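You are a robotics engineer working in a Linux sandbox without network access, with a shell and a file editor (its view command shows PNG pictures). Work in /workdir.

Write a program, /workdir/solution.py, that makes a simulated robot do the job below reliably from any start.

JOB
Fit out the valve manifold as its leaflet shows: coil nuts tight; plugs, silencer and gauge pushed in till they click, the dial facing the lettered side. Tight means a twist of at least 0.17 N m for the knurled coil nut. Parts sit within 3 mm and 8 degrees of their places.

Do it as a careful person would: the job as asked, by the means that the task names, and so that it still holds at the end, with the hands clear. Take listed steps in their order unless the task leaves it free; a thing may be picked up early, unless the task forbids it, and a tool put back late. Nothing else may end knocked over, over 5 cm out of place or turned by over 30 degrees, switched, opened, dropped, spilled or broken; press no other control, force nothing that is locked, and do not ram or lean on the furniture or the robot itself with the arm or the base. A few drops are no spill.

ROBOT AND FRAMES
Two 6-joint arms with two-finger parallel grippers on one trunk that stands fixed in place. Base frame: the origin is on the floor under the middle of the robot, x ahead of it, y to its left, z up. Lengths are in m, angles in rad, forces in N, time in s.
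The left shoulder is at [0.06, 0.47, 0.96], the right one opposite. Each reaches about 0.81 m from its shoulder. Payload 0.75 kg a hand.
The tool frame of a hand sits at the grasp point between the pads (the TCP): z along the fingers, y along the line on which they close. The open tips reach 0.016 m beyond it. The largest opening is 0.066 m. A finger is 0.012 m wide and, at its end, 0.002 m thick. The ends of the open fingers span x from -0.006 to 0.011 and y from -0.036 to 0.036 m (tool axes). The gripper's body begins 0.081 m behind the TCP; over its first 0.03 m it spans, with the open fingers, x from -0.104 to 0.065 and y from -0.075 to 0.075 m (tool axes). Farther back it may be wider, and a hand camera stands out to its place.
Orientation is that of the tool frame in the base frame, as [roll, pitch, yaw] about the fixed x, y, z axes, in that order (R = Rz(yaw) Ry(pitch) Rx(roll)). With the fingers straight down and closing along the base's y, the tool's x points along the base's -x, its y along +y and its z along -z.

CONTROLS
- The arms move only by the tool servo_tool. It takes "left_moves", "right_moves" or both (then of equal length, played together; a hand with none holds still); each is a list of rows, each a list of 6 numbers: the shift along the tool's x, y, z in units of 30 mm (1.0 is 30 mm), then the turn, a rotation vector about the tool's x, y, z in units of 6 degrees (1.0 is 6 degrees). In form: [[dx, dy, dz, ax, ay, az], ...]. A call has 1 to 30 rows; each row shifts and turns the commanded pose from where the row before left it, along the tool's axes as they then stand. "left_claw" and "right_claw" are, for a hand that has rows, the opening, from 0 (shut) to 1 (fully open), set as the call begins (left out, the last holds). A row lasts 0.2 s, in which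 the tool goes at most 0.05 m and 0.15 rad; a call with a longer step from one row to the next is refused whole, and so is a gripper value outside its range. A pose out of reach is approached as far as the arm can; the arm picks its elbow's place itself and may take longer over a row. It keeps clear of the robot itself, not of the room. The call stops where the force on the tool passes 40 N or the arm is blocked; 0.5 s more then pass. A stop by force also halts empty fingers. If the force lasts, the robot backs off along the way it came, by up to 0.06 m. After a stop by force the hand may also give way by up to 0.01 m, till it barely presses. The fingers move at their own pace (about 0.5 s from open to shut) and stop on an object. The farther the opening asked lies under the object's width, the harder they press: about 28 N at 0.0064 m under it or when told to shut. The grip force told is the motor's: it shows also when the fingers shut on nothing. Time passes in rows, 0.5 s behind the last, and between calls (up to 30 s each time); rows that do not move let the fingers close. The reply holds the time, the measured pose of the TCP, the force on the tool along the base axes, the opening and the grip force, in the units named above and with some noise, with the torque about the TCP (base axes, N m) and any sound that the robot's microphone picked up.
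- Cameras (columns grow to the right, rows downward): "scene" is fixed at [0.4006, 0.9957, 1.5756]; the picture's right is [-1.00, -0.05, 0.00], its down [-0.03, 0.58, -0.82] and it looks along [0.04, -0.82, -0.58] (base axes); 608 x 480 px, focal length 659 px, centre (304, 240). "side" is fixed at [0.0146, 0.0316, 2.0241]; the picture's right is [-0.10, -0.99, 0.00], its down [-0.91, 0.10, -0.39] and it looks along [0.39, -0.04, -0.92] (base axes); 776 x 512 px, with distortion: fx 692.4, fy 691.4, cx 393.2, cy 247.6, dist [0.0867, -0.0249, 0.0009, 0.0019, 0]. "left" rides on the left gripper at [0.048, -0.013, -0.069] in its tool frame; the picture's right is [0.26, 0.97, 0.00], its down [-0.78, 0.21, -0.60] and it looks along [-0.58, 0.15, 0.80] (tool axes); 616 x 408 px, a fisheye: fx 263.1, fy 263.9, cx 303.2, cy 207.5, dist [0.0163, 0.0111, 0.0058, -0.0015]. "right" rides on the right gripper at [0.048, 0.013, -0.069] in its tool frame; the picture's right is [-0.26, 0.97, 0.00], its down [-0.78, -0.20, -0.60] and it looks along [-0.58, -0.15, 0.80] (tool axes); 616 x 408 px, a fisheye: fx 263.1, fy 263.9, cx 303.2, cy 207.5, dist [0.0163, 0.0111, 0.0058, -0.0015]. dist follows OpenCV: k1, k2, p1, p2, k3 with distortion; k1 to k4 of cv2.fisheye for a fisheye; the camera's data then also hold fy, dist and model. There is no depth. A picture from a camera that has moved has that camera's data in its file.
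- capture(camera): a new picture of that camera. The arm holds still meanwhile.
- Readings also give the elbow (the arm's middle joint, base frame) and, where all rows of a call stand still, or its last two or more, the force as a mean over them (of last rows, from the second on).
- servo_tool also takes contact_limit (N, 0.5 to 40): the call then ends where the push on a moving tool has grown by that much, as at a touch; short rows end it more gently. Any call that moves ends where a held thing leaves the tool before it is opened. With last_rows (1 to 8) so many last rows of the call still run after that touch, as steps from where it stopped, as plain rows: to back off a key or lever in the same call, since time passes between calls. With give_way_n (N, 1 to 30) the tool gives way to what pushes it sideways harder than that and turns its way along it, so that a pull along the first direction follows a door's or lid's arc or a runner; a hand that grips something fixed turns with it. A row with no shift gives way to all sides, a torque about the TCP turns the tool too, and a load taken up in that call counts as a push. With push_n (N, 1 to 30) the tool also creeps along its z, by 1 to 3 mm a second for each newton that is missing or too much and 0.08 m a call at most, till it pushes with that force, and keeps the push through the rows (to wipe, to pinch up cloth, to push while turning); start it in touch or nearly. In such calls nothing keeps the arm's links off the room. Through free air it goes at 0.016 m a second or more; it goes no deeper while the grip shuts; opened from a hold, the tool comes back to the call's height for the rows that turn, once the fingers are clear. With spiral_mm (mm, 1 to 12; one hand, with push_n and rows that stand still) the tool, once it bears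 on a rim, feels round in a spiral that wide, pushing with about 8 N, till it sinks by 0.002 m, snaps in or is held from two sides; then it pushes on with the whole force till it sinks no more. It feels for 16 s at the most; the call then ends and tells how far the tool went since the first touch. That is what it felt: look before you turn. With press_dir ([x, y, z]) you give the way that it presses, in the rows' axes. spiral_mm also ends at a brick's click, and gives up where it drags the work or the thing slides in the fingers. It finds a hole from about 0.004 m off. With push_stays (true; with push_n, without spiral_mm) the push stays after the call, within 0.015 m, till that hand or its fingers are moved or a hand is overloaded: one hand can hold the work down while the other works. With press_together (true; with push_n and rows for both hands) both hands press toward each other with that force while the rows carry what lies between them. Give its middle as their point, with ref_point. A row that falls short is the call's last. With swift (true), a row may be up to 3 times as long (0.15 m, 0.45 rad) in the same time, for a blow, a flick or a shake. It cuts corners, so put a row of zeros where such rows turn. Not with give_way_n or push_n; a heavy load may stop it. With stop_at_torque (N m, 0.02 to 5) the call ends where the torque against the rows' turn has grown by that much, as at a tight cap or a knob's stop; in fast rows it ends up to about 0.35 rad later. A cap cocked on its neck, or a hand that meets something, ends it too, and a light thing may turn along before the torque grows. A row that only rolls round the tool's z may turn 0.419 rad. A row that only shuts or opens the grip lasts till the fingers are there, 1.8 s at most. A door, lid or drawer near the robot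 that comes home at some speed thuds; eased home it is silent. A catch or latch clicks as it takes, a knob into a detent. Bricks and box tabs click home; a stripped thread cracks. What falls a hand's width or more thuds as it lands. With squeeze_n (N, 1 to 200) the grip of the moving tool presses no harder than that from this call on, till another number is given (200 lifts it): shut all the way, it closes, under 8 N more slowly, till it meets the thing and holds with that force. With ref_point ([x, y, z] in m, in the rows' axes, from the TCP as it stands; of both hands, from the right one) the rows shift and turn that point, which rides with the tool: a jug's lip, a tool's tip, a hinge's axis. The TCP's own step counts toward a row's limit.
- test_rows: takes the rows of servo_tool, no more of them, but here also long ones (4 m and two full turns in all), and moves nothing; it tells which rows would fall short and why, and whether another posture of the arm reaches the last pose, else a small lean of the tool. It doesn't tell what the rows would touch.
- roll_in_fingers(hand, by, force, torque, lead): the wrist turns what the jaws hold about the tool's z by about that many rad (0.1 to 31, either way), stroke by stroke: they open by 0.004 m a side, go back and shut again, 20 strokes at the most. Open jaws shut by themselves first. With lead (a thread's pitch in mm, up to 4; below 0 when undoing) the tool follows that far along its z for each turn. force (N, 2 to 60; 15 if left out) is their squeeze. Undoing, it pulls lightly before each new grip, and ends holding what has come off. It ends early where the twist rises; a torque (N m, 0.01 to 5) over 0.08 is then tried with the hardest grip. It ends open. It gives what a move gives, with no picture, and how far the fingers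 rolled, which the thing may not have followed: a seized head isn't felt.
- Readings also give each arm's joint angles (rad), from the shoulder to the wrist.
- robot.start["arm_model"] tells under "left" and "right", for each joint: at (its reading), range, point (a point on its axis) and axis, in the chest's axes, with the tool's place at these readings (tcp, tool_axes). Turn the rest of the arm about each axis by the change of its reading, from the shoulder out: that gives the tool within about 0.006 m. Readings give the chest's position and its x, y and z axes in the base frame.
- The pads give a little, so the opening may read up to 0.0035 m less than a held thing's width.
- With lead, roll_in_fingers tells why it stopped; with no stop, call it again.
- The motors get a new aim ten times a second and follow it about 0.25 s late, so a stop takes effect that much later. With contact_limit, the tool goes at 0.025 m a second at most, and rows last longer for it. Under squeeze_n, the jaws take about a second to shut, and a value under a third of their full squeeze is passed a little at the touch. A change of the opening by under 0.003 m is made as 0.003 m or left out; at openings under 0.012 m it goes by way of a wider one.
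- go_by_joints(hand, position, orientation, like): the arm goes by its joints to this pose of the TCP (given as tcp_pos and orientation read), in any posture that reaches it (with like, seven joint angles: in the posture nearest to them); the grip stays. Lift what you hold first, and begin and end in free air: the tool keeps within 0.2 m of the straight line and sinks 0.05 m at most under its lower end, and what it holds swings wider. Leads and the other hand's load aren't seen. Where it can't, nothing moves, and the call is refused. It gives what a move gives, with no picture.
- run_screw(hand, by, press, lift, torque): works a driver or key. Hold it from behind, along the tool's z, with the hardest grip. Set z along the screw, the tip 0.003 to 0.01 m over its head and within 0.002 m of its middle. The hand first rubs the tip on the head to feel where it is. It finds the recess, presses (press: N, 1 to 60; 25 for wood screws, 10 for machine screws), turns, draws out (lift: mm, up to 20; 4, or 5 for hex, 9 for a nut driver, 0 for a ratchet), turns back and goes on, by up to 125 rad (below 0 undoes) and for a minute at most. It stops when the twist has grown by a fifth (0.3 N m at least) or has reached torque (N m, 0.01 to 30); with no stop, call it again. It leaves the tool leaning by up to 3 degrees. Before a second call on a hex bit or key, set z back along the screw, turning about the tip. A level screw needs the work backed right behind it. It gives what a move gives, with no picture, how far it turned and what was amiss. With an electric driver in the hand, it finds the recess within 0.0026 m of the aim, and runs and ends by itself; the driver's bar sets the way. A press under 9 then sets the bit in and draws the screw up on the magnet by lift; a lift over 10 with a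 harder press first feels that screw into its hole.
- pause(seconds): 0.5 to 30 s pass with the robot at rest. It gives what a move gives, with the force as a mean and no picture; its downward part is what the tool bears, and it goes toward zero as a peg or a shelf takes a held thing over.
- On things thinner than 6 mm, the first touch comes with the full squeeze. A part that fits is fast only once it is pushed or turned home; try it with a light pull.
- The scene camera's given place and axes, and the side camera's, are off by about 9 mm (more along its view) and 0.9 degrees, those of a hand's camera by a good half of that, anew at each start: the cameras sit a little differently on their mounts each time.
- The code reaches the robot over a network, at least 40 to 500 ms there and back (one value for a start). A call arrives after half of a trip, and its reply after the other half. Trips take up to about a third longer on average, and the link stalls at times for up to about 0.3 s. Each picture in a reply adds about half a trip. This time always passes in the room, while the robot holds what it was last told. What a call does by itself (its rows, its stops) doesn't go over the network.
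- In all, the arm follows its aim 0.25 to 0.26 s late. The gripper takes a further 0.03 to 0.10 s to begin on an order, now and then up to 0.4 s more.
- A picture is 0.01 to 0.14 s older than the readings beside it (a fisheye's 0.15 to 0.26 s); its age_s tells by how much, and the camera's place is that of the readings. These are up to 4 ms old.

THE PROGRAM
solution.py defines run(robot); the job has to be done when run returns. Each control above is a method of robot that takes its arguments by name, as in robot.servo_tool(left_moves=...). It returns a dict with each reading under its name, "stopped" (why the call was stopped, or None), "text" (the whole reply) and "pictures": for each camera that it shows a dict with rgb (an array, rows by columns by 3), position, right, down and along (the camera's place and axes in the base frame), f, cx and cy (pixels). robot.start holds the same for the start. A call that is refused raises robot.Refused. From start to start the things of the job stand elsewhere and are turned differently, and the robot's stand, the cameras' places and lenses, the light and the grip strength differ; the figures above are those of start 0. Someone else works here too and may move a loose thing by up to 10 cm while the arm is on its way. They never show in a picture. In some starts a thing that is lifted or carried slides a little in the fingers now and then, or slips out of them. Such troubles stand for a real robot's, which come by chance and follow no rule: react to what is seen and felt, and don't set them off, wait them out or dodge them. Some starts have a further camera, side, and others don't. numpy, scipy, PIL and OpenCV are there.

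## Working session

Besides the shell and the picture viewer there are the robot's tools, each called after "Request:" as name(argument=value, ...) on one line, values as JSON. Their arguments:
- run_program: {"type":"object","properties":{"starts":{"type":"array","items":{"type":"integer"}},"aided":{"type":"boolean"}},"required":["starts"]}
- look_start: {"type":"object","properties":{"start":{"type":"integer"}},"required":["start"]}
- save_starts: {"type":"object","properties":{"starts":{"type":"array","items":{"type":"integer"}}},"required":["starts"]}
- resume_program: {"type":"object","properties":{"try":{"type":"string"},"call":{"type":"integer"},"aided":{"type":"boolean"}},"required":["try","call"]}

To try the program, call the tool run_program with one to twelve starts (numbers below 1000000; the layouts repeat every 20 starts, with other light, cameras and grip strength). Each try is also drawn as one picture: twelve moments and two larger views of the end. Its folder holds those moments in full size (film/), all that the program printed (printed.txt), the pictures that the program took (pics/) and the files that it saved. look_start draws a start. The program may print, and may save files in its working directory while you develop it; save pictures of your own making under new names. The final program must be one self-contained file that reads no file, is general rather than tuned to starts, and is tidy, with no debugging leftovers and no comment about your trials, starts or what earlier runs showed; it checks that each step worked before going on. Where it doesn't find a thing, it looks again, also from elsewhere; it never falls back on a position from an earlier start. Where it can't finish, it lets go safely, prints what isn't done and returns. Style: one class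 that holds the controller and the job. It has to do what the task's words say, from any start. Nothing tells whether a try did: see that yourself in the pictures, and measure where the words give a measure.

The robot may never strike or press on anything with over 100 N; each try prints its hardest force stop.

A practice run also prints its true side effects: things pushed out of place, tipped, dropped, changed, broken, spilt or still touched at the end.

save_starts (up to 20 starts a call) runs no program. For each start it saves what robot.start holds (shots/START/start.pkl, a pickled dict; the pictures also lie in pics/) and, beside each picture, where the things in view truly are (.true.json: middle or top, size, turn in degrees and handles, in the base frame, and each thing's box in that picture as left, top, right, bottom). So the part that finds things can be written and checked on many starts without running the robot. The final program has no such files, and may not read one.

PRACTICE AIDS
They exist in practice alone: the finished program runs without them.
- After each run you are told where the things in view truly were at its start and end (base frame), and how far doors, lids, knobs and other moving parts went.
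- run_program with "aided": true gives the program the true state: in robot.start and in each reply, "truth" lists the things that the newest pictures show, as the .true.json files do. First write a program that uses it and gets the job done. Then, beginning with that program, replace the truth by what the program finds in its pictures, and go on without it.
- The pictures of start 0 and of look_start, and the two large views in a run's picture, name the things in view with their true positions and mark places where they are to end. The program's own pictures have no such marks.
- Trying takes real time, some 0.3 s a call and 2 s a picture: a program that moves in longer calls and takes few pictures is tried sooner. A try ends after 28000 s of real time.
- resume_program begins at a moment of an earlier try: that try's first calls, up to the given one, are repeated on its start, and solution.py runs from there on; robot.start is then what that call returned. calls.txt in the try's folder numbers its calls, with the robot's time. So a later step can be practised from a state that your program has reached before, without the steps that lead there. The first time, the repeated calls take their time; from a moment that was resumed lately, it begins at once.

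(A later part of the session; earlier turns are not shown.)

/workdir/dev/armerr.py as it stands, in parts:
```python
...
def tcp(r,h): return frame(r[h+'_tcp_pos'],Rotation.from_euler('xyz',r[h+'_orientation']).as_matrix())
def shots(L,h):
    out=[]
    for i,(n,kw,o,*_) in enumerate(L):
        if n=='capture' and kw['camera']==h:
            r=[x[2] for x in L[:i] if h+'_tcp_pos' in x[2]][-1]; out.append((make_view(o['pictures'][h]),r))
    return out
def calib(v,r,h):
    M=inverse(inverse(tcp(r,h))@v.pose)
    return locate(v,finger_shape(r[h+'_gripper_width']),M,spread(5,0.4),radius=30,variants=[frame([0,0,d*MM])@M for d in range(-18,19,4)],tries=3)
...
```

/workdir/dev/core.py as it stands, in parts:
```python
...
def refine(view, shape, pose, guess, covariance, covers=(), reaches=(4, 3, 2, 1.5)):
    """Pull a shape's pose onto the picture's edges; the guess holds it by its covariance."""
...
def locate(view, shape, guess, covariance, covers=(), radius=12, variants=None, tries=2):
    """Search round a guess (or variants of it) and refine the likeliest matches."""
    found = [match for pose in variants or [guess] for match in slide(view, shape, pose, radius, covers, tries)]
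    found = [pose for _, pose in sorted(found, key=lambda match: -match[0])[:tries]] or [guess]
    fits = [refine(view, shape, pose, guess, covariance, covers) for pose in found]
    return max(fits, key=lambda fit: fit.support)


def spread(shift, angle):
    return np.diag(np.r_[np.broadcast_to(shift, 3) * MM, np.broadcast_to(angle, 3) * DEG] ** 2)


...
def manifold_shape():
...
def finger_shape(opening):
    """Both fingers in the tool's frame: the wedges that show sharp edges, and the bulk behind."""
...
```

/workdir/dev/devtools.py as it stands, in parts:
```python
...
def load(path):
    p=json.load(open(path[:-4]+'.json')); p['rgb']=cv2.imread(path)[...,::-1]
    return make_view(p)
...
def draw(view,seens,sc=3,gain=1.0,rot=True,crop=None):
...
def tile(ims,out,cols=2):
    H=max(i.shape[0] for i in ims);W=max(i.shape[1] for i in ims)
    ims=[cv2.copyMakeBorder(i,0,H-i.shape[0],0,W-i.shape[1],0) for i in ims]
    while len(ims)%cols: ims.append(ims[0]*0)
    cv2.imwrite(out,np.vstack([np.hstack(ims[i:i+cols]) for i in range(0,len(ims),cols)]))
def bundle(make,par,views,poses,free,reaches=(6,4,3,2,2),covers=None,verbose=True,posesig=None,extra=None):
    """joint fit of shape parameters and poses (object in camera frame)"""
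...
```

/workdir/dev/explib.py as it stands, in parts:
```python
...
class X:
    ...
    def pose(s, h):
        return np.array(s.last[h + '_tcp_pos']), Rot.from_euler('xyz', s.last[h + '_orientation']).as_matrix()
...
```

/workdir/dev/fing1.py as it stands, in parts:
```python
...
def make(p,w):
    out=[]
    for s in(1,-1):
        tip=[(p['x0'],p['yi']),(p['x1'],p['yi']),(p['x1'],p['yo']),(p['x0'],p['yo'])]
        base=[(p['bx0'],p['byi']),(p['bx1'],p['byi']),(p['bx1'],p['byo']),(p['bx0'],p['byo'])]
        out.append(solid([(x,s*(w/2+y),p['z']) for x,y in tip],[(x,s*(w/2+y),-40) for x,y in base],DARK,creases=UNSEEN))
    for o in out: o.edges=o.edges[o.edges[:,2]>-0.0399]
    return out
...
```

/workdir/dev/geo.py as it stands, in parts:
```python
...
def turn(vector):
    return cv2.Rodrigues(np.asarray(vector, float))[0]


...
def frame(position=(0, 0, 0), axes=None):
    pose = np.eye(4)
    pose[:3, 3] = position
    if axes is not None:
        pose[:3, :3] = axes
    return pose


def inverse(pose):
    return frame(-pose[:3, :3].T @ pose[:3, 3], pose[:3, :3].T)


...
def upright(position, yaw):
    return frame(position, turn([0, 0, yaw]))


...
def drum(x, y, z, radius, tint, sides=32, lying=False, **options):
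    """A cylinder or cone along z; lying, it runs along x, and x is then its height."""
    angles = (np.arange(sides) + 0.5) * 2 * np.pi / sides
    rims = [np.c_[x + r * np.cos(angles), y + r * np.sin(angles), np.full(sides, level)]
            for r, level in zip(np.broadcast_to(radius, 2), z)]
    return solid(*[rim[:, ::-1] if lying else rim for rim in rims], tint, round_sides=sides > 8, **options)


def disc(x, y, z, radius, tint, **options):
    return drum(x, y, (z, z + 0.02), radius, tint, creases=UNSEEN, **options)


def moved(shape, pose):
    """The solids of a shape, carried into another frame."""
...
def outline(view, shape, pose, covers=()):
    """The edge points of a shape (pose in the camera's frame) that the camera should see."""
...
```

View /tmp/m1.png

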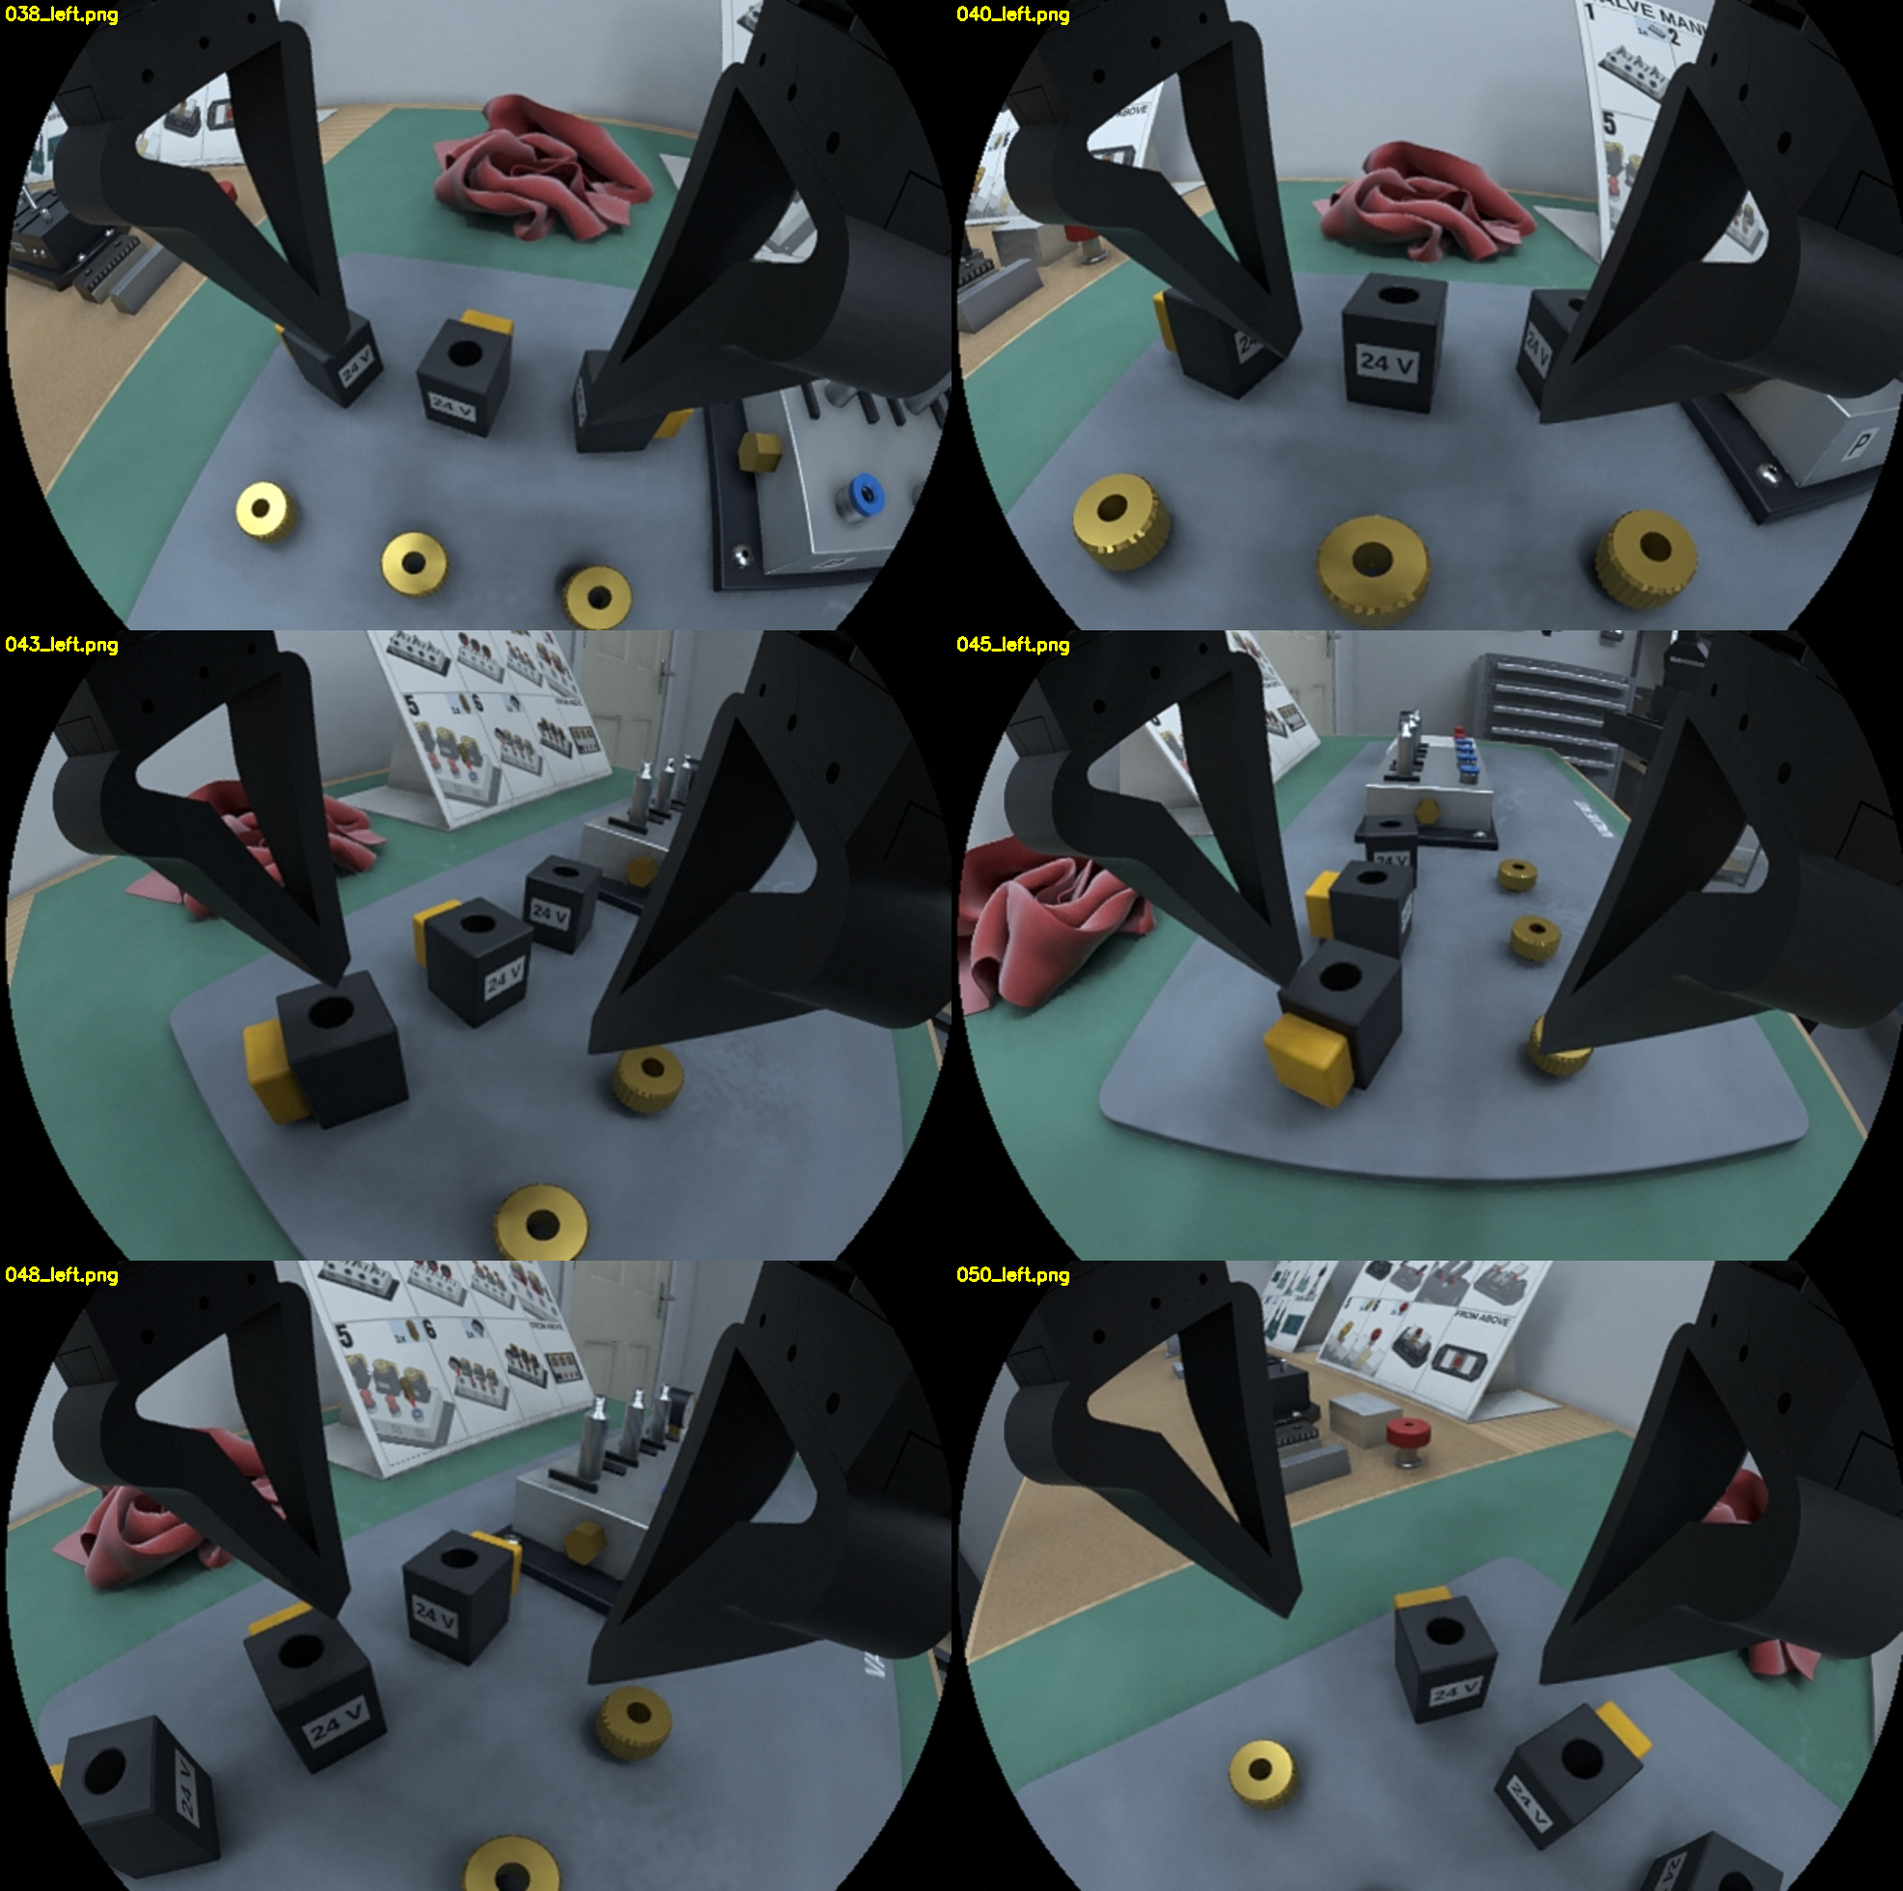

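View /tmp/m3.png

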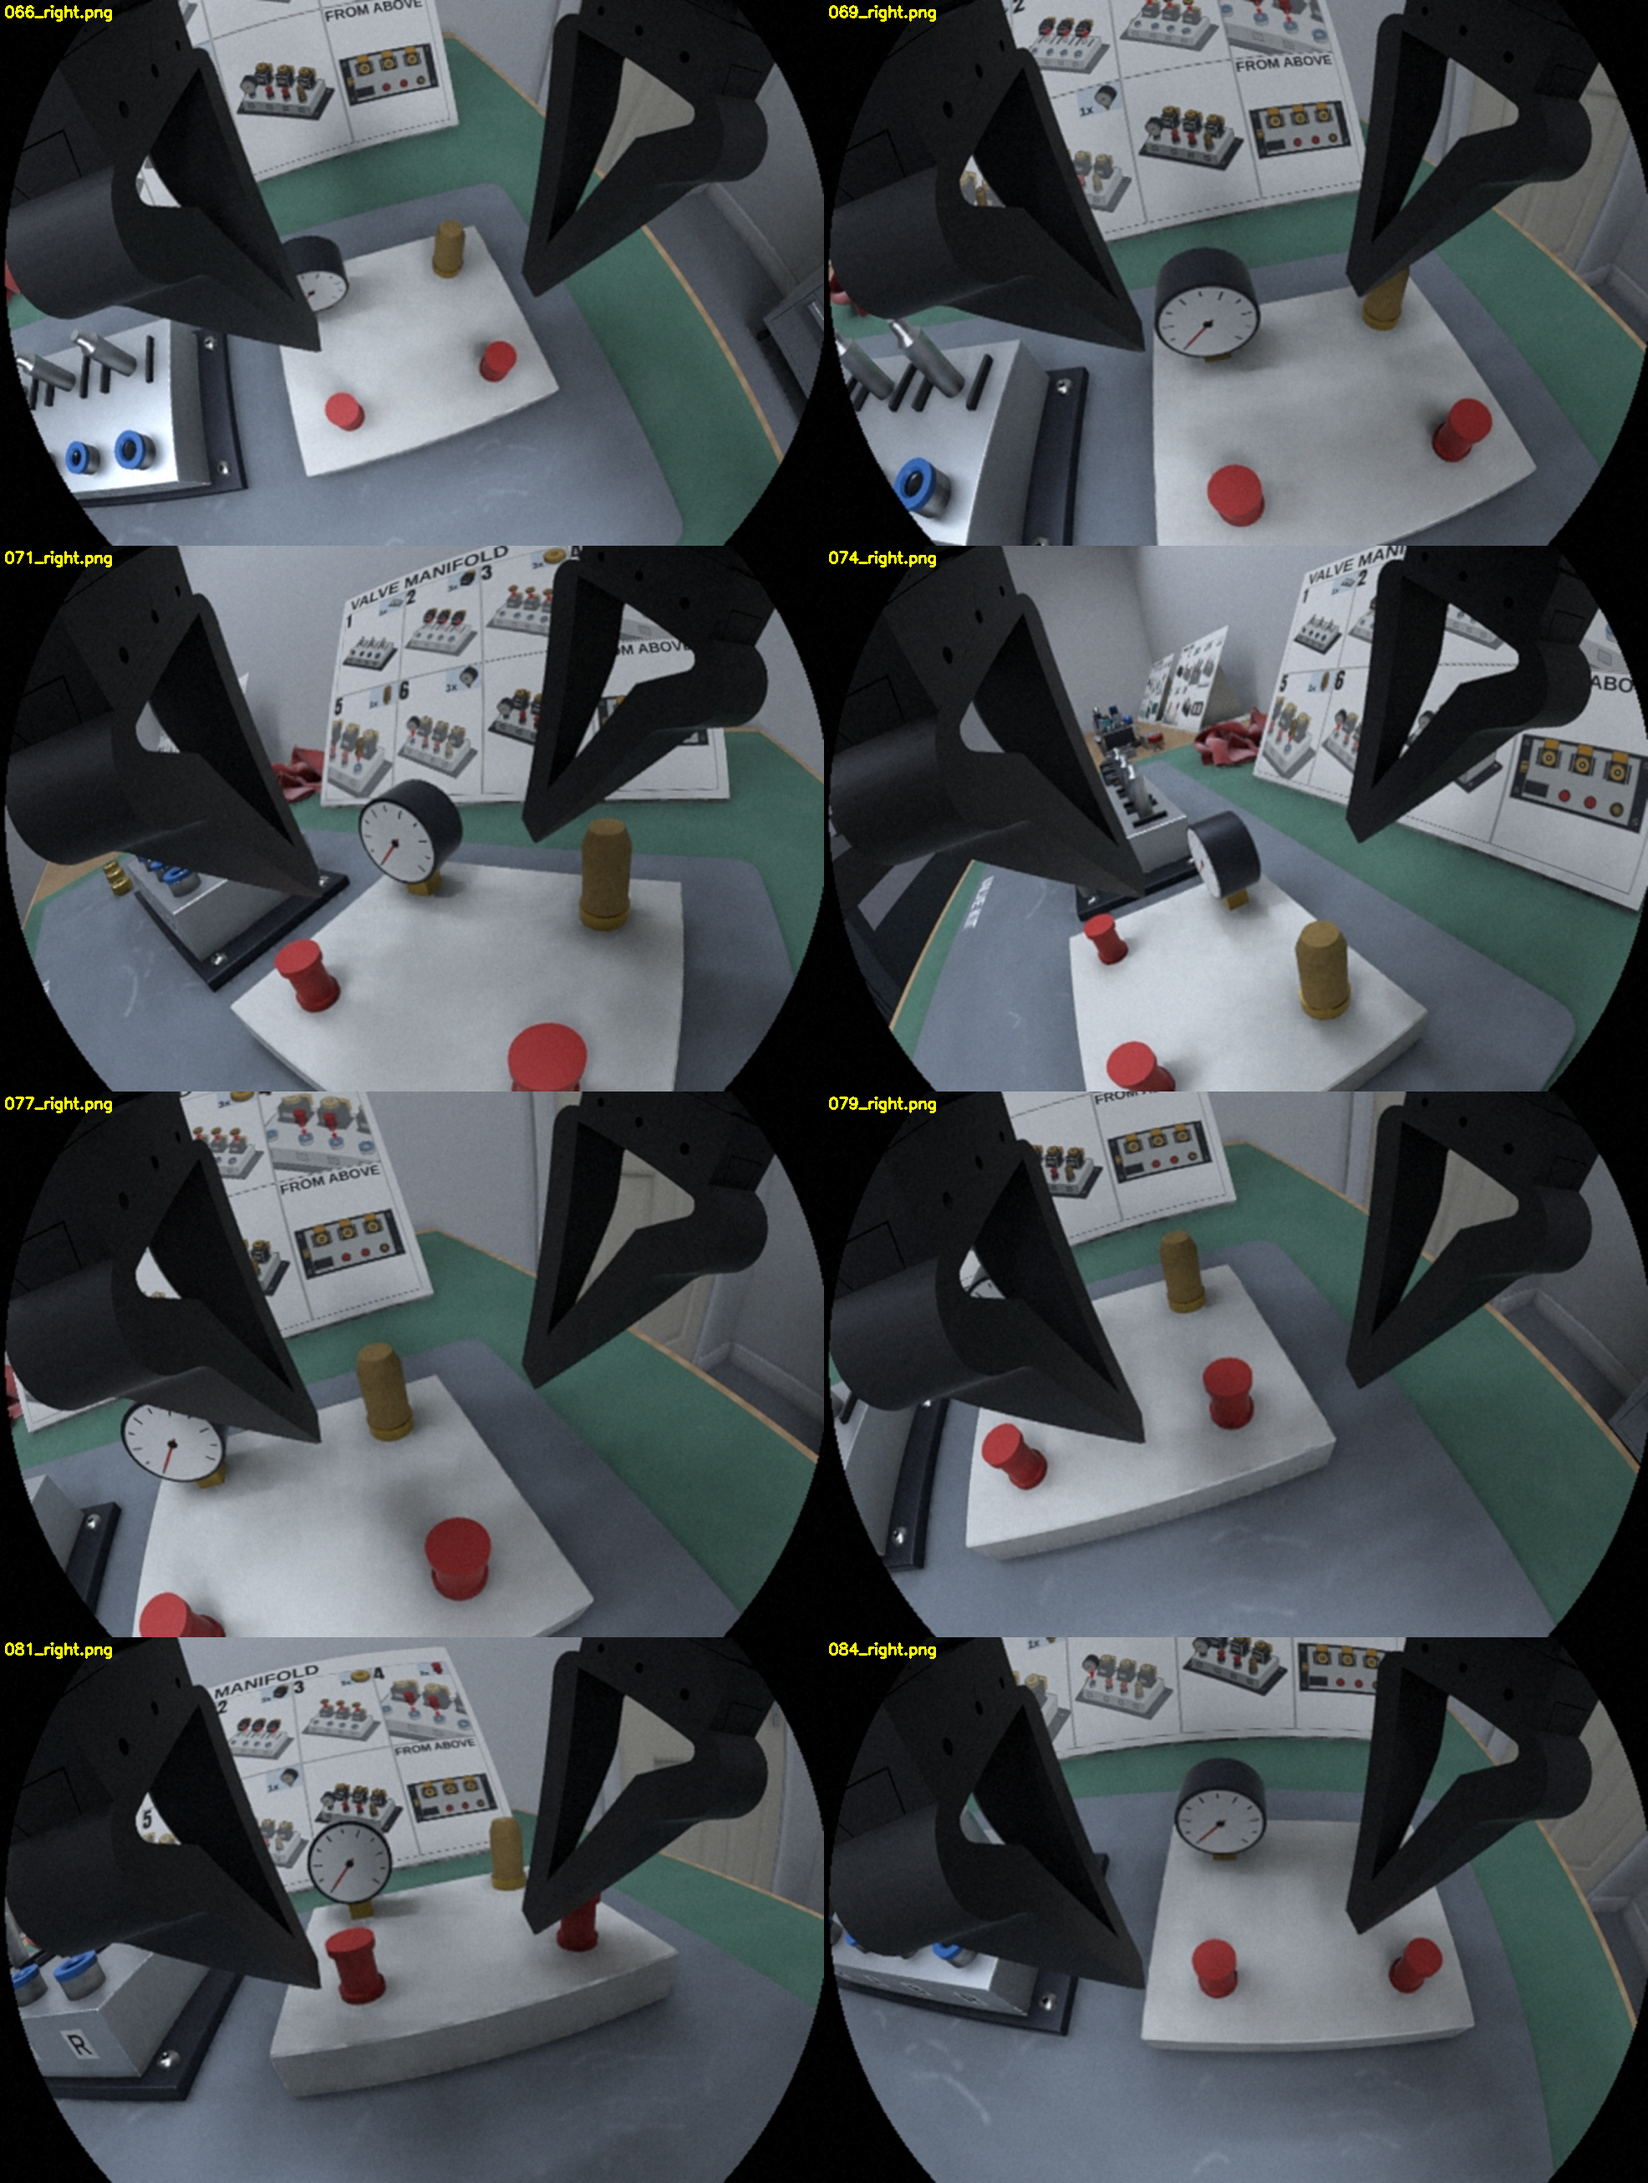

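```bash
cd /workdir/dev; cat > zoom.py <<'E'
import cv2,numpy as np,sys
def z(n,cx,cy,r,sc,gain=1.5):
    im=cv2.rotate(cv2.imread(n),cv2.ROTATE_180)
    im=cv2.getRectSubPix(im,(2*r,2*r),(cx,cy))
    im=(255*np.clip(im/255.*gain,0,1)**0.7).astype(np.uint8)
    return cv2.resize(im,(sc,sc),interpolation=cv2.INTER_CUBIC)
if __name__=='__main__':
    P='../runs/005_start16/pics/'
    k=616/835
    L=[(P+'081_right.png',362*k,(1990-1659)*k,40),(P+'071_right.png',612*k,(885-553)*k,55),(P+'071_right.png',415*k,(850-553)*k,55),(P+'074_right.png',(1245-835)*k,(875-553)*k,50),
    (P+'081_right.png',358*k,(1895-1659)*k,50),(P+'074_right.png',(1340-835)*k,(985-553)*k,50)]
    k=616/966
    L+=[(P+'043_left.png',330*k,(1065-640)*k,65),(P+'045_left.png',(1350-966)*k,(1040-640)*k,65),(P+'040_left.png',(1415-966)*k,350*k,55),(P+'040_left.png',(1140-966)*k,530*k,45),(P+'045_left.png',(1380-966)*k,(915-640)*k,45),(P+'043_left.png',657*k,(1095-640)*k,35)]
    ims=[z(*a,460) for a in L]
    cv2.imwrite('/tmp/z.png',np.vstack([np.hstack(ims[i:i+4]) for i in (0,4,8)]))
E
python3 zoom.py; cat ../shots/0/pics/000_scene.true.json 2>/dev/null | head -c 3000 || ls ../shots/0/pics
```

```text
{"time_s": 0.0, "things": [{"name": "solenoid coil", "centre": [0.572, 0.267, 0.766], "size": [0.03, 0.046, 0.037], "yaw": -20.0, "tilt": 0, "foot_top_z": [0.748, 0.785], "box": [210, 360, 239, 397]}, {"name": "solenoid coil", "centre": [0.577, 0.193, 0.766], "size": [0.03, 0.046, 0.037], "yaw": -98.0, "tilt": 0, "foot_top_z": [0.748, 0.785], "box": [212, 333, 243, 363]}, {"name": "solenoid coil", "centre": [0.571, 0.121, 0.766], "size": [0.03, 0.046, 0.037], "yaw": -170.0, "tilt": 0, "foot_top_z": [0.748, 0.785], "box": [227, 305, 246, 335]}, {"name": "knurled coil nut", "centre": [0.49, 0.26, 0.755], "size":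 [0.023, 0.023, 0.014], "yaw": -90.0, "tilt": 0, "foot_top_z": [0.748, 0.762], "box": [268, 375, 283, 391]}, {"name": "knurled coil nut", "centre": [0.49, 0.194, 0.755], "size": [0.023, 0.023, 0.014], "yaw": -90.0, "tilt": 0, "foot_top_z": [0.748, 0.762], "box": [271, 346, 286, 361]}, {"name": "knurled coil nut", "centre": [0.49, 0.128, 0.755], "size": [0.023, 0.023, 0.014], "yaw": -90.0, "tilt": 0, "foot_top_z": [0.748, 0.762], "box": [275, 320, 289, 333]}, {"name": "pressure gauge", "centre": [0.59, -0.21, 0.787], "size": [0.04, 0.022, 0.061], "yaw": -90.0, "tilt": 0, "foot_top_z": [0.757, 0.818], "box": [241, 194, 254, 216]}, {"name": "blanking plug", "centre": [0.52, -0.21, 0.772], "size": [0.016, 0.016, 0.031], "yaw": -90.0, "tilt": 0, "foot_top_z": [0.757, 0.788], "box": [276, 206, 284, 218]}, {"name": "blanking plug", "centre": [0.52, -0.29, 0.772], "size": [0.016, 0.016, 0.031], "yaw": -90.0, "tilt": 0, "foot_top_z": [0.757, 0.788], "box": [279, 187, 287, 198]}, {"name": "bronze silencer", "centre": [0.59, -0.29, 0.78], "size": [0.019, 0.019, 0.047], "yaw": -90.0, "tilt": 0, "foot_top_z": [0.757, 0.804], "box": [248, 181, 257, 198]}]}
```

View /tmp/z.png

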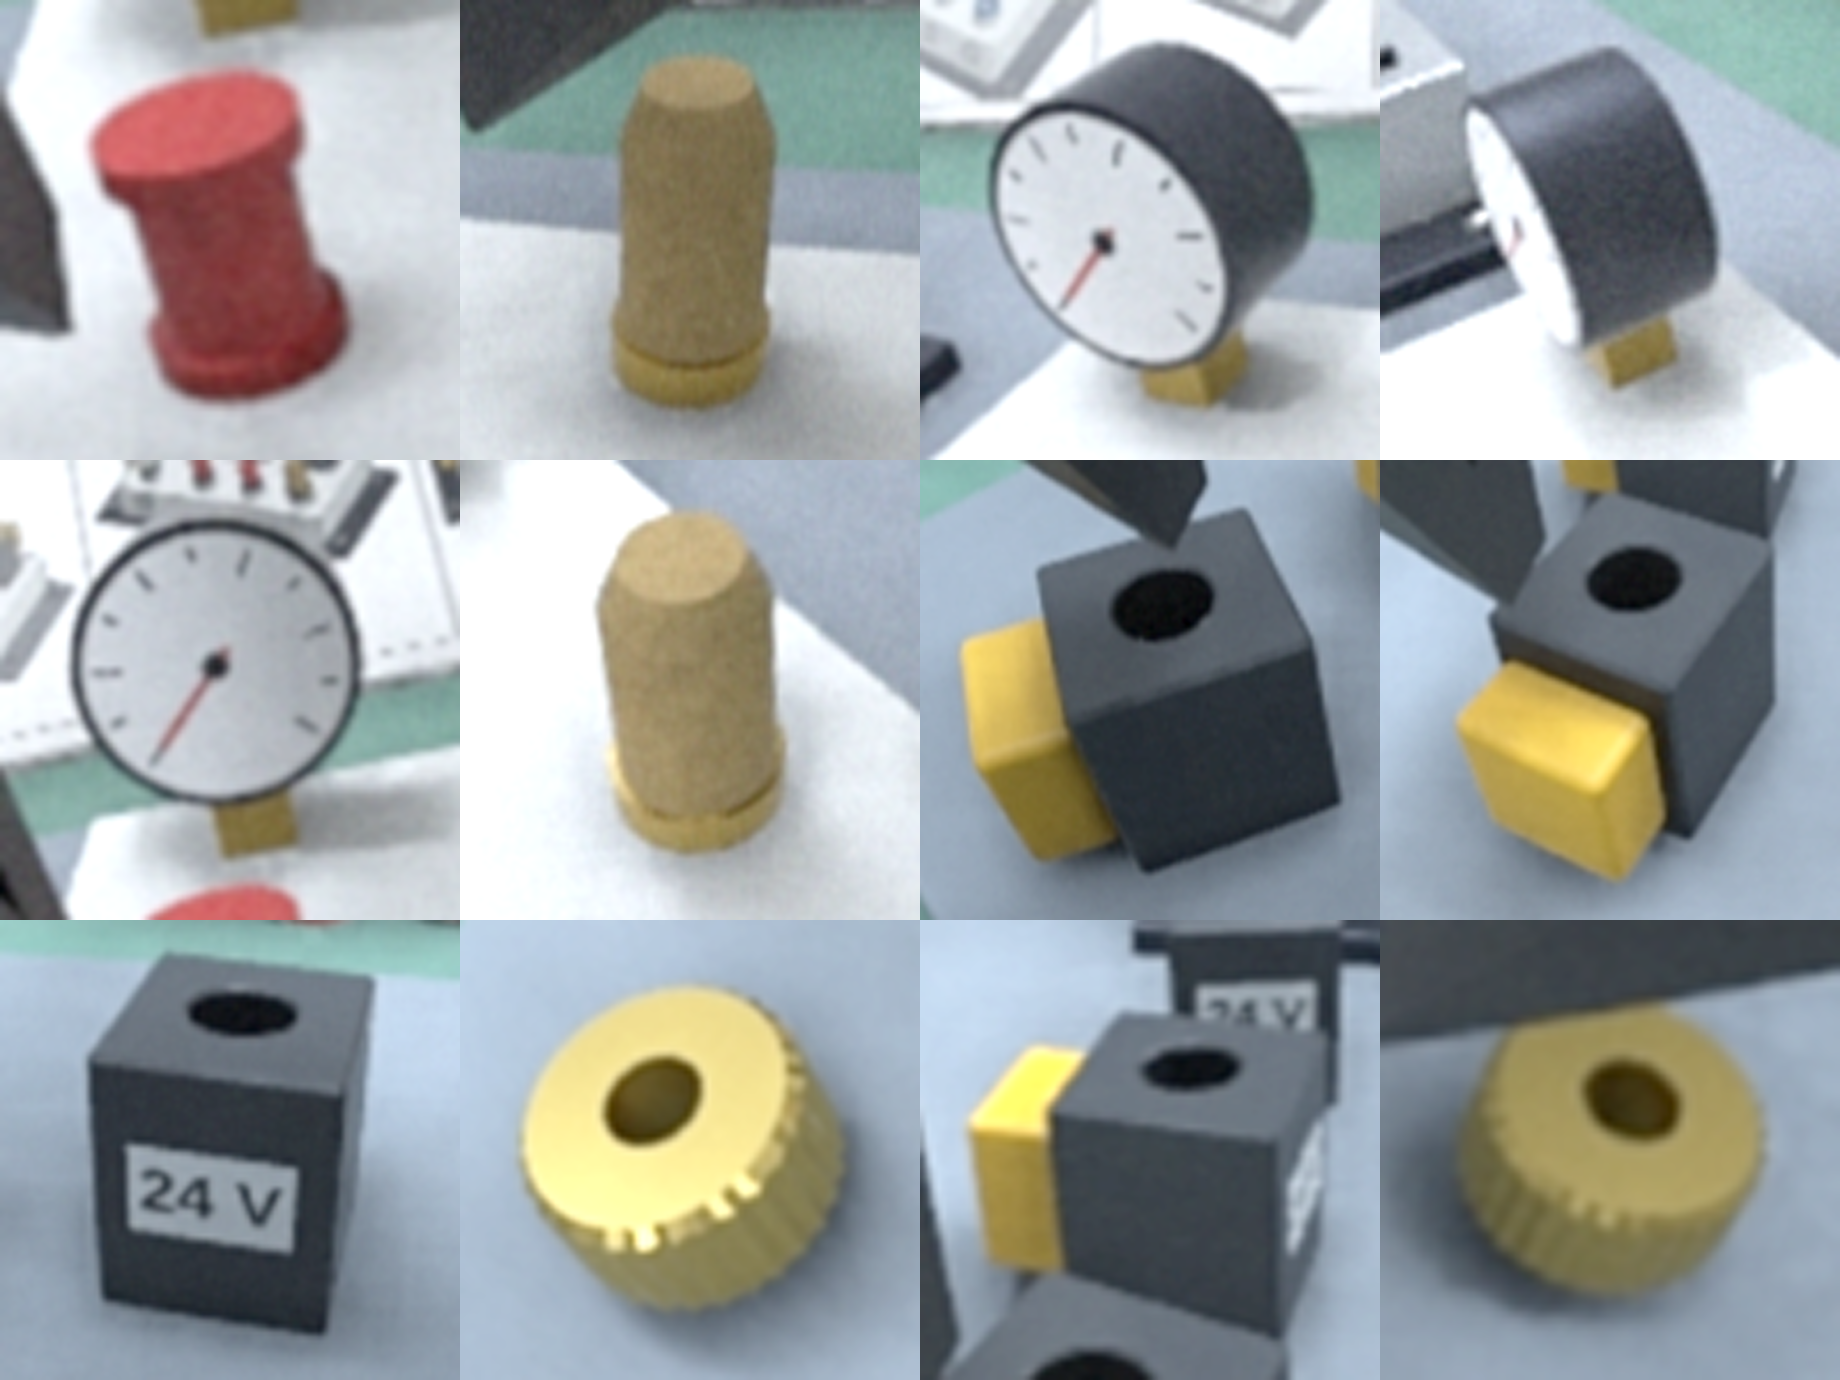

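```bash
cd /workdir/dev; cat > fitp.py <<'E'
from armerr import *
import sys
def plate(x,y,z,tint): # thin sheet on a face normal to x
    return box((x-0.02,x),y,z,tint,creases=UNSEEN)
def coil(p):
    return [box((p['cx0'],p['cx1']),(-p['cw'],p['cw']),(0,p['ch']),DARK,creases=UNSEEN),
            box((p['cx1'],p['kx']),(-p['kw'],p['kw']),(p['kz0'],p['kz1']),BRASS,creases=UNSEEN),
            disc(0,0,p['ch'],p['cb'],DARK,sides=20),
            plate(p['cx0'],(-p['lw'],p['lw']),(p['lz0'],p['lz1']),LIGHT)]
def nut(p):
    return [drum(0,0,(0,p['nz']),p['nr'],BRASS,creases=UNSEEN),drum(0,0,(p['nz'],p['nh']),(p['nr'],p['nt']),BRASS,creases=UNSEEN),disc(0,0,p['nh'],p['nb'],DARK,sides=16)]
def plug(p):
    return [drum(0,0,(p['p0'],p['p1']),p['pr0'],RED,creases=UNSEEN),drum(0,0,(p['p1'],p['p2']),p['pr1'],RED,creases=UNSEEN),drum(0,0,(p['p2'],p['p3']),p['pr2'],RED,creases=UNSEEN)]
def sil(p):
    return [drum(0,0,(p['s0'],p['s1']),p['sr0'],BRASS,creases=UNSEEN),drum(0,0,(p['s1'],p['s2']),p['sr1'],BRASS,creases=UNSEEN),drum(0,0,(p['s2'],p['s3']),(p['sr1'],p['sr2']),BRASS,creases=UNSEEN)]
def gauge(p):
    return [box((-p['gn'],p['gn']),(-p['gn'],p['gn']),(p['g0'],22),BRASS,creases=UNSEEN),drum(p['gz'],0,(p['gx0'],p['gx1']),p['gr'],DARK,lying=True,sides=48,creases=UNSEEN),
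            drum(p['gz'],0,(p['gx0']-p['gdt'],p['gx0']),p['gd'],LIGHT,lying=True,sides=48,creases=UNSEEN)]
PL=dict(cx0=-16,cx1=16,cw=15,ch=37,kx=30,kw=12,kz0=6,kz1=32,cb=6.8,lw=10.5,lz0=13,lz1=25,nz=13,nr=11.3,nh=14,nt=10.5,nb=4,off=7)
for i,(x,y,a) in enumerate([(572,267,70),(577,193,-8),(571,121,-80)]): PL.update({f'x{i}':x,f'y{i}':y,f'a{i}':a})
def left(p):
    s=moved(MAN,frame([.55,-.03,.748]))
    for i in range(3): s+=moved(coil(p),upright([p[f'x{i}']*MM,p[f'y{i}']*MM,.748],p[f'a{i}']*DEG)@frame([-p['off']*MM,0,0]))
    for y in(.26,.194,.128): s+=moved(nut(p),frame([.49,y,.748]))
    return moved(s,frame(-CL))
PR=dict(p0=11,p1=14,p2=28,p3=31,pr0=8,pr1=6,pr2=7.5,s0=11,s1=15,s2=41,s3=47,sr0=9.5,sr1=8.5,sr2=6,gn=5.5,g0=11,gz=41,gx0=-11,gx1=11,gr=20,gd=18.5,gdt=0.05,hx0=490,hx1=620,hy0=-320,hy1=-180,hz=768)
def right(p):
    s=moved(MAN,frame([.55,-.03,.748]))
    for f,x,y in((plug,.52,-.21),(plug,.52,-.29),(sil,.59,-.29),(gauge,.59,-.21)): s+=moved(f(p),frame([x,y,.757]))
    s+=[box((p['hx0'],p['hx1']),(p['hy0'],p['hy1']),(748,p['hz']),LIGHT,creases=UNSEEN,spacing=3)]
    return moved(s,frame(-CR))
MAN=manifold_shape(); CL=np.array([.54,.19,.76]); CR=np.array([.55,-.25,.77])
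if __name__=='__main__':
  for h,make,P,C,n in(('left',left,PL,CL,11),('right',right,PR,CR,8)):
    views=[];poses=[];covs=[]
    for run in('005_start16','005_start1'):
        L=pickle.load(open(f'../runs/{run}/log.pkl','rb')); S=shots(L,h); c=calib(*S[0],h); sh=make(P)
        for v,r in S[-n:]:
            G=c.pose@inverse(tcp(r,h))@frame(C); cv=moved(finger_shape(r[h+'_gripper_width']),c.pose)
            f=locate(v,sh,G,spread(10,4),cv,radius=40,variants=[frame(axes=turn([0,0,a*DEG]))@G for a in(-6,-3,0,3,6)],tries=3)
            f=refine(v,sh,f.pose,G,spread(10,4),cv,reaches=(6,4,3,2))
            print('%.2f'%f.support,end=' ')
            if f.support>0.45 and (run=='005_start16' or h=='right'): views.append(v);poses.append(f.pose);covs.append(cv)
    print()
    free=[k for k in P if k not in('off',)]
    P,poses=bundle(make,P,views,poses,free,covers=covs,reaches=(4,3,3,2,2,1.5))
    pickle.dump((P,poses),open(f'fitp_{h}.pkl','wb'))
    tile([draw(v,[outline(v,make(P),T,cv)],sc=2,gain=1.5) for v,T,cv in list(zip(views,poses,covs))[1:5]],f'/tmp/fit_{h}.png')
E
time python3 fitp.py
```

```text
0.70 0.55 0.62 0.32 0.64 0.74 0.74 0.74 0.66 0.69 0.72 0.61 0.42 0.45 0.55 0.48 0.40 0.47 0.41 0.41 0.42 0.53 
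[[0.3192 0.2736 0.3446 0.3428 0.3076 0.2482 0.2448 0.305  0.2841 0.3464]
 [0.893  0.8501 0.81   0.8687 0.976  0.9229 0.9297 0.7885 0.9208 0.8365]]
{'cx0': -15.81, 'cx1': 15.64, 'cw': 14.7, 'ch': 36.06, 'kx': 29.27, 'kw': 11.42, 'kz0': 6.35, 'kz1': 30.17, 'cb': 6.83, 'lw': 10.19, 'lz0': 12.59, 'lz1': 25.01, 'nz': 12.34, 'nr': 11.93, 'nh': 13.15, 'nt': 11.27, 'nb': 4.29, 'x0': 572.2, 'y0': 266.64, 'a0': 70.36, 'x1': 576.87, 'y1': 192.96, 'a1': -8.25, 'x2': 571.14, 'y2': 121.16, 'a2': -80.24}
0.73 0.75 0.72 0.60 0.65 0.54 0.60 0.66 0.73 0.74 0.67 0.61 0.60 0.38 0.65 0.64 
[[0.326  0.3283 0.3342 0.3467 0.2648 0.2376 0.3332 0.3895 0.3293 0.3424 0.3402 0.338  0.2751 0.3567 0.3255]
 [0.8061 0.8484 0.8677 0.7459 0.8043 0.709  0.7165 0.7774 0.8199 0.85   0.8476 0.7478 0.7887 0.7685 0.7666]]
{'p0': 11.1, 'p1': 13.99, 'p2': 30.41, 'p3': 30.66, 'pr0': 7.77, 'pr1': 6.5, 'pr2': 7.97, 's0': 10.75, 's1': 15.91, 's2': 39.47, 's3': 46.51, 'sr0': 9.27, 'sr1': 8.38, 'sr2': 5.99, 'gn': 5.73, 'g0': 11.0, 'gz': 40.38, 'gx0': -11.31, 'gx1': 10.44, 'gr': 19.83, 'gd': 18.05, 'gdt': -0.28, 'hx0': 490.02, 'hx1': 614.74, 'hy0': -319.87, 'hy1': -180.27, 'hz': 767.25}
real	0m58.097s
user	0m56.261s
sys	0m5.536s
```

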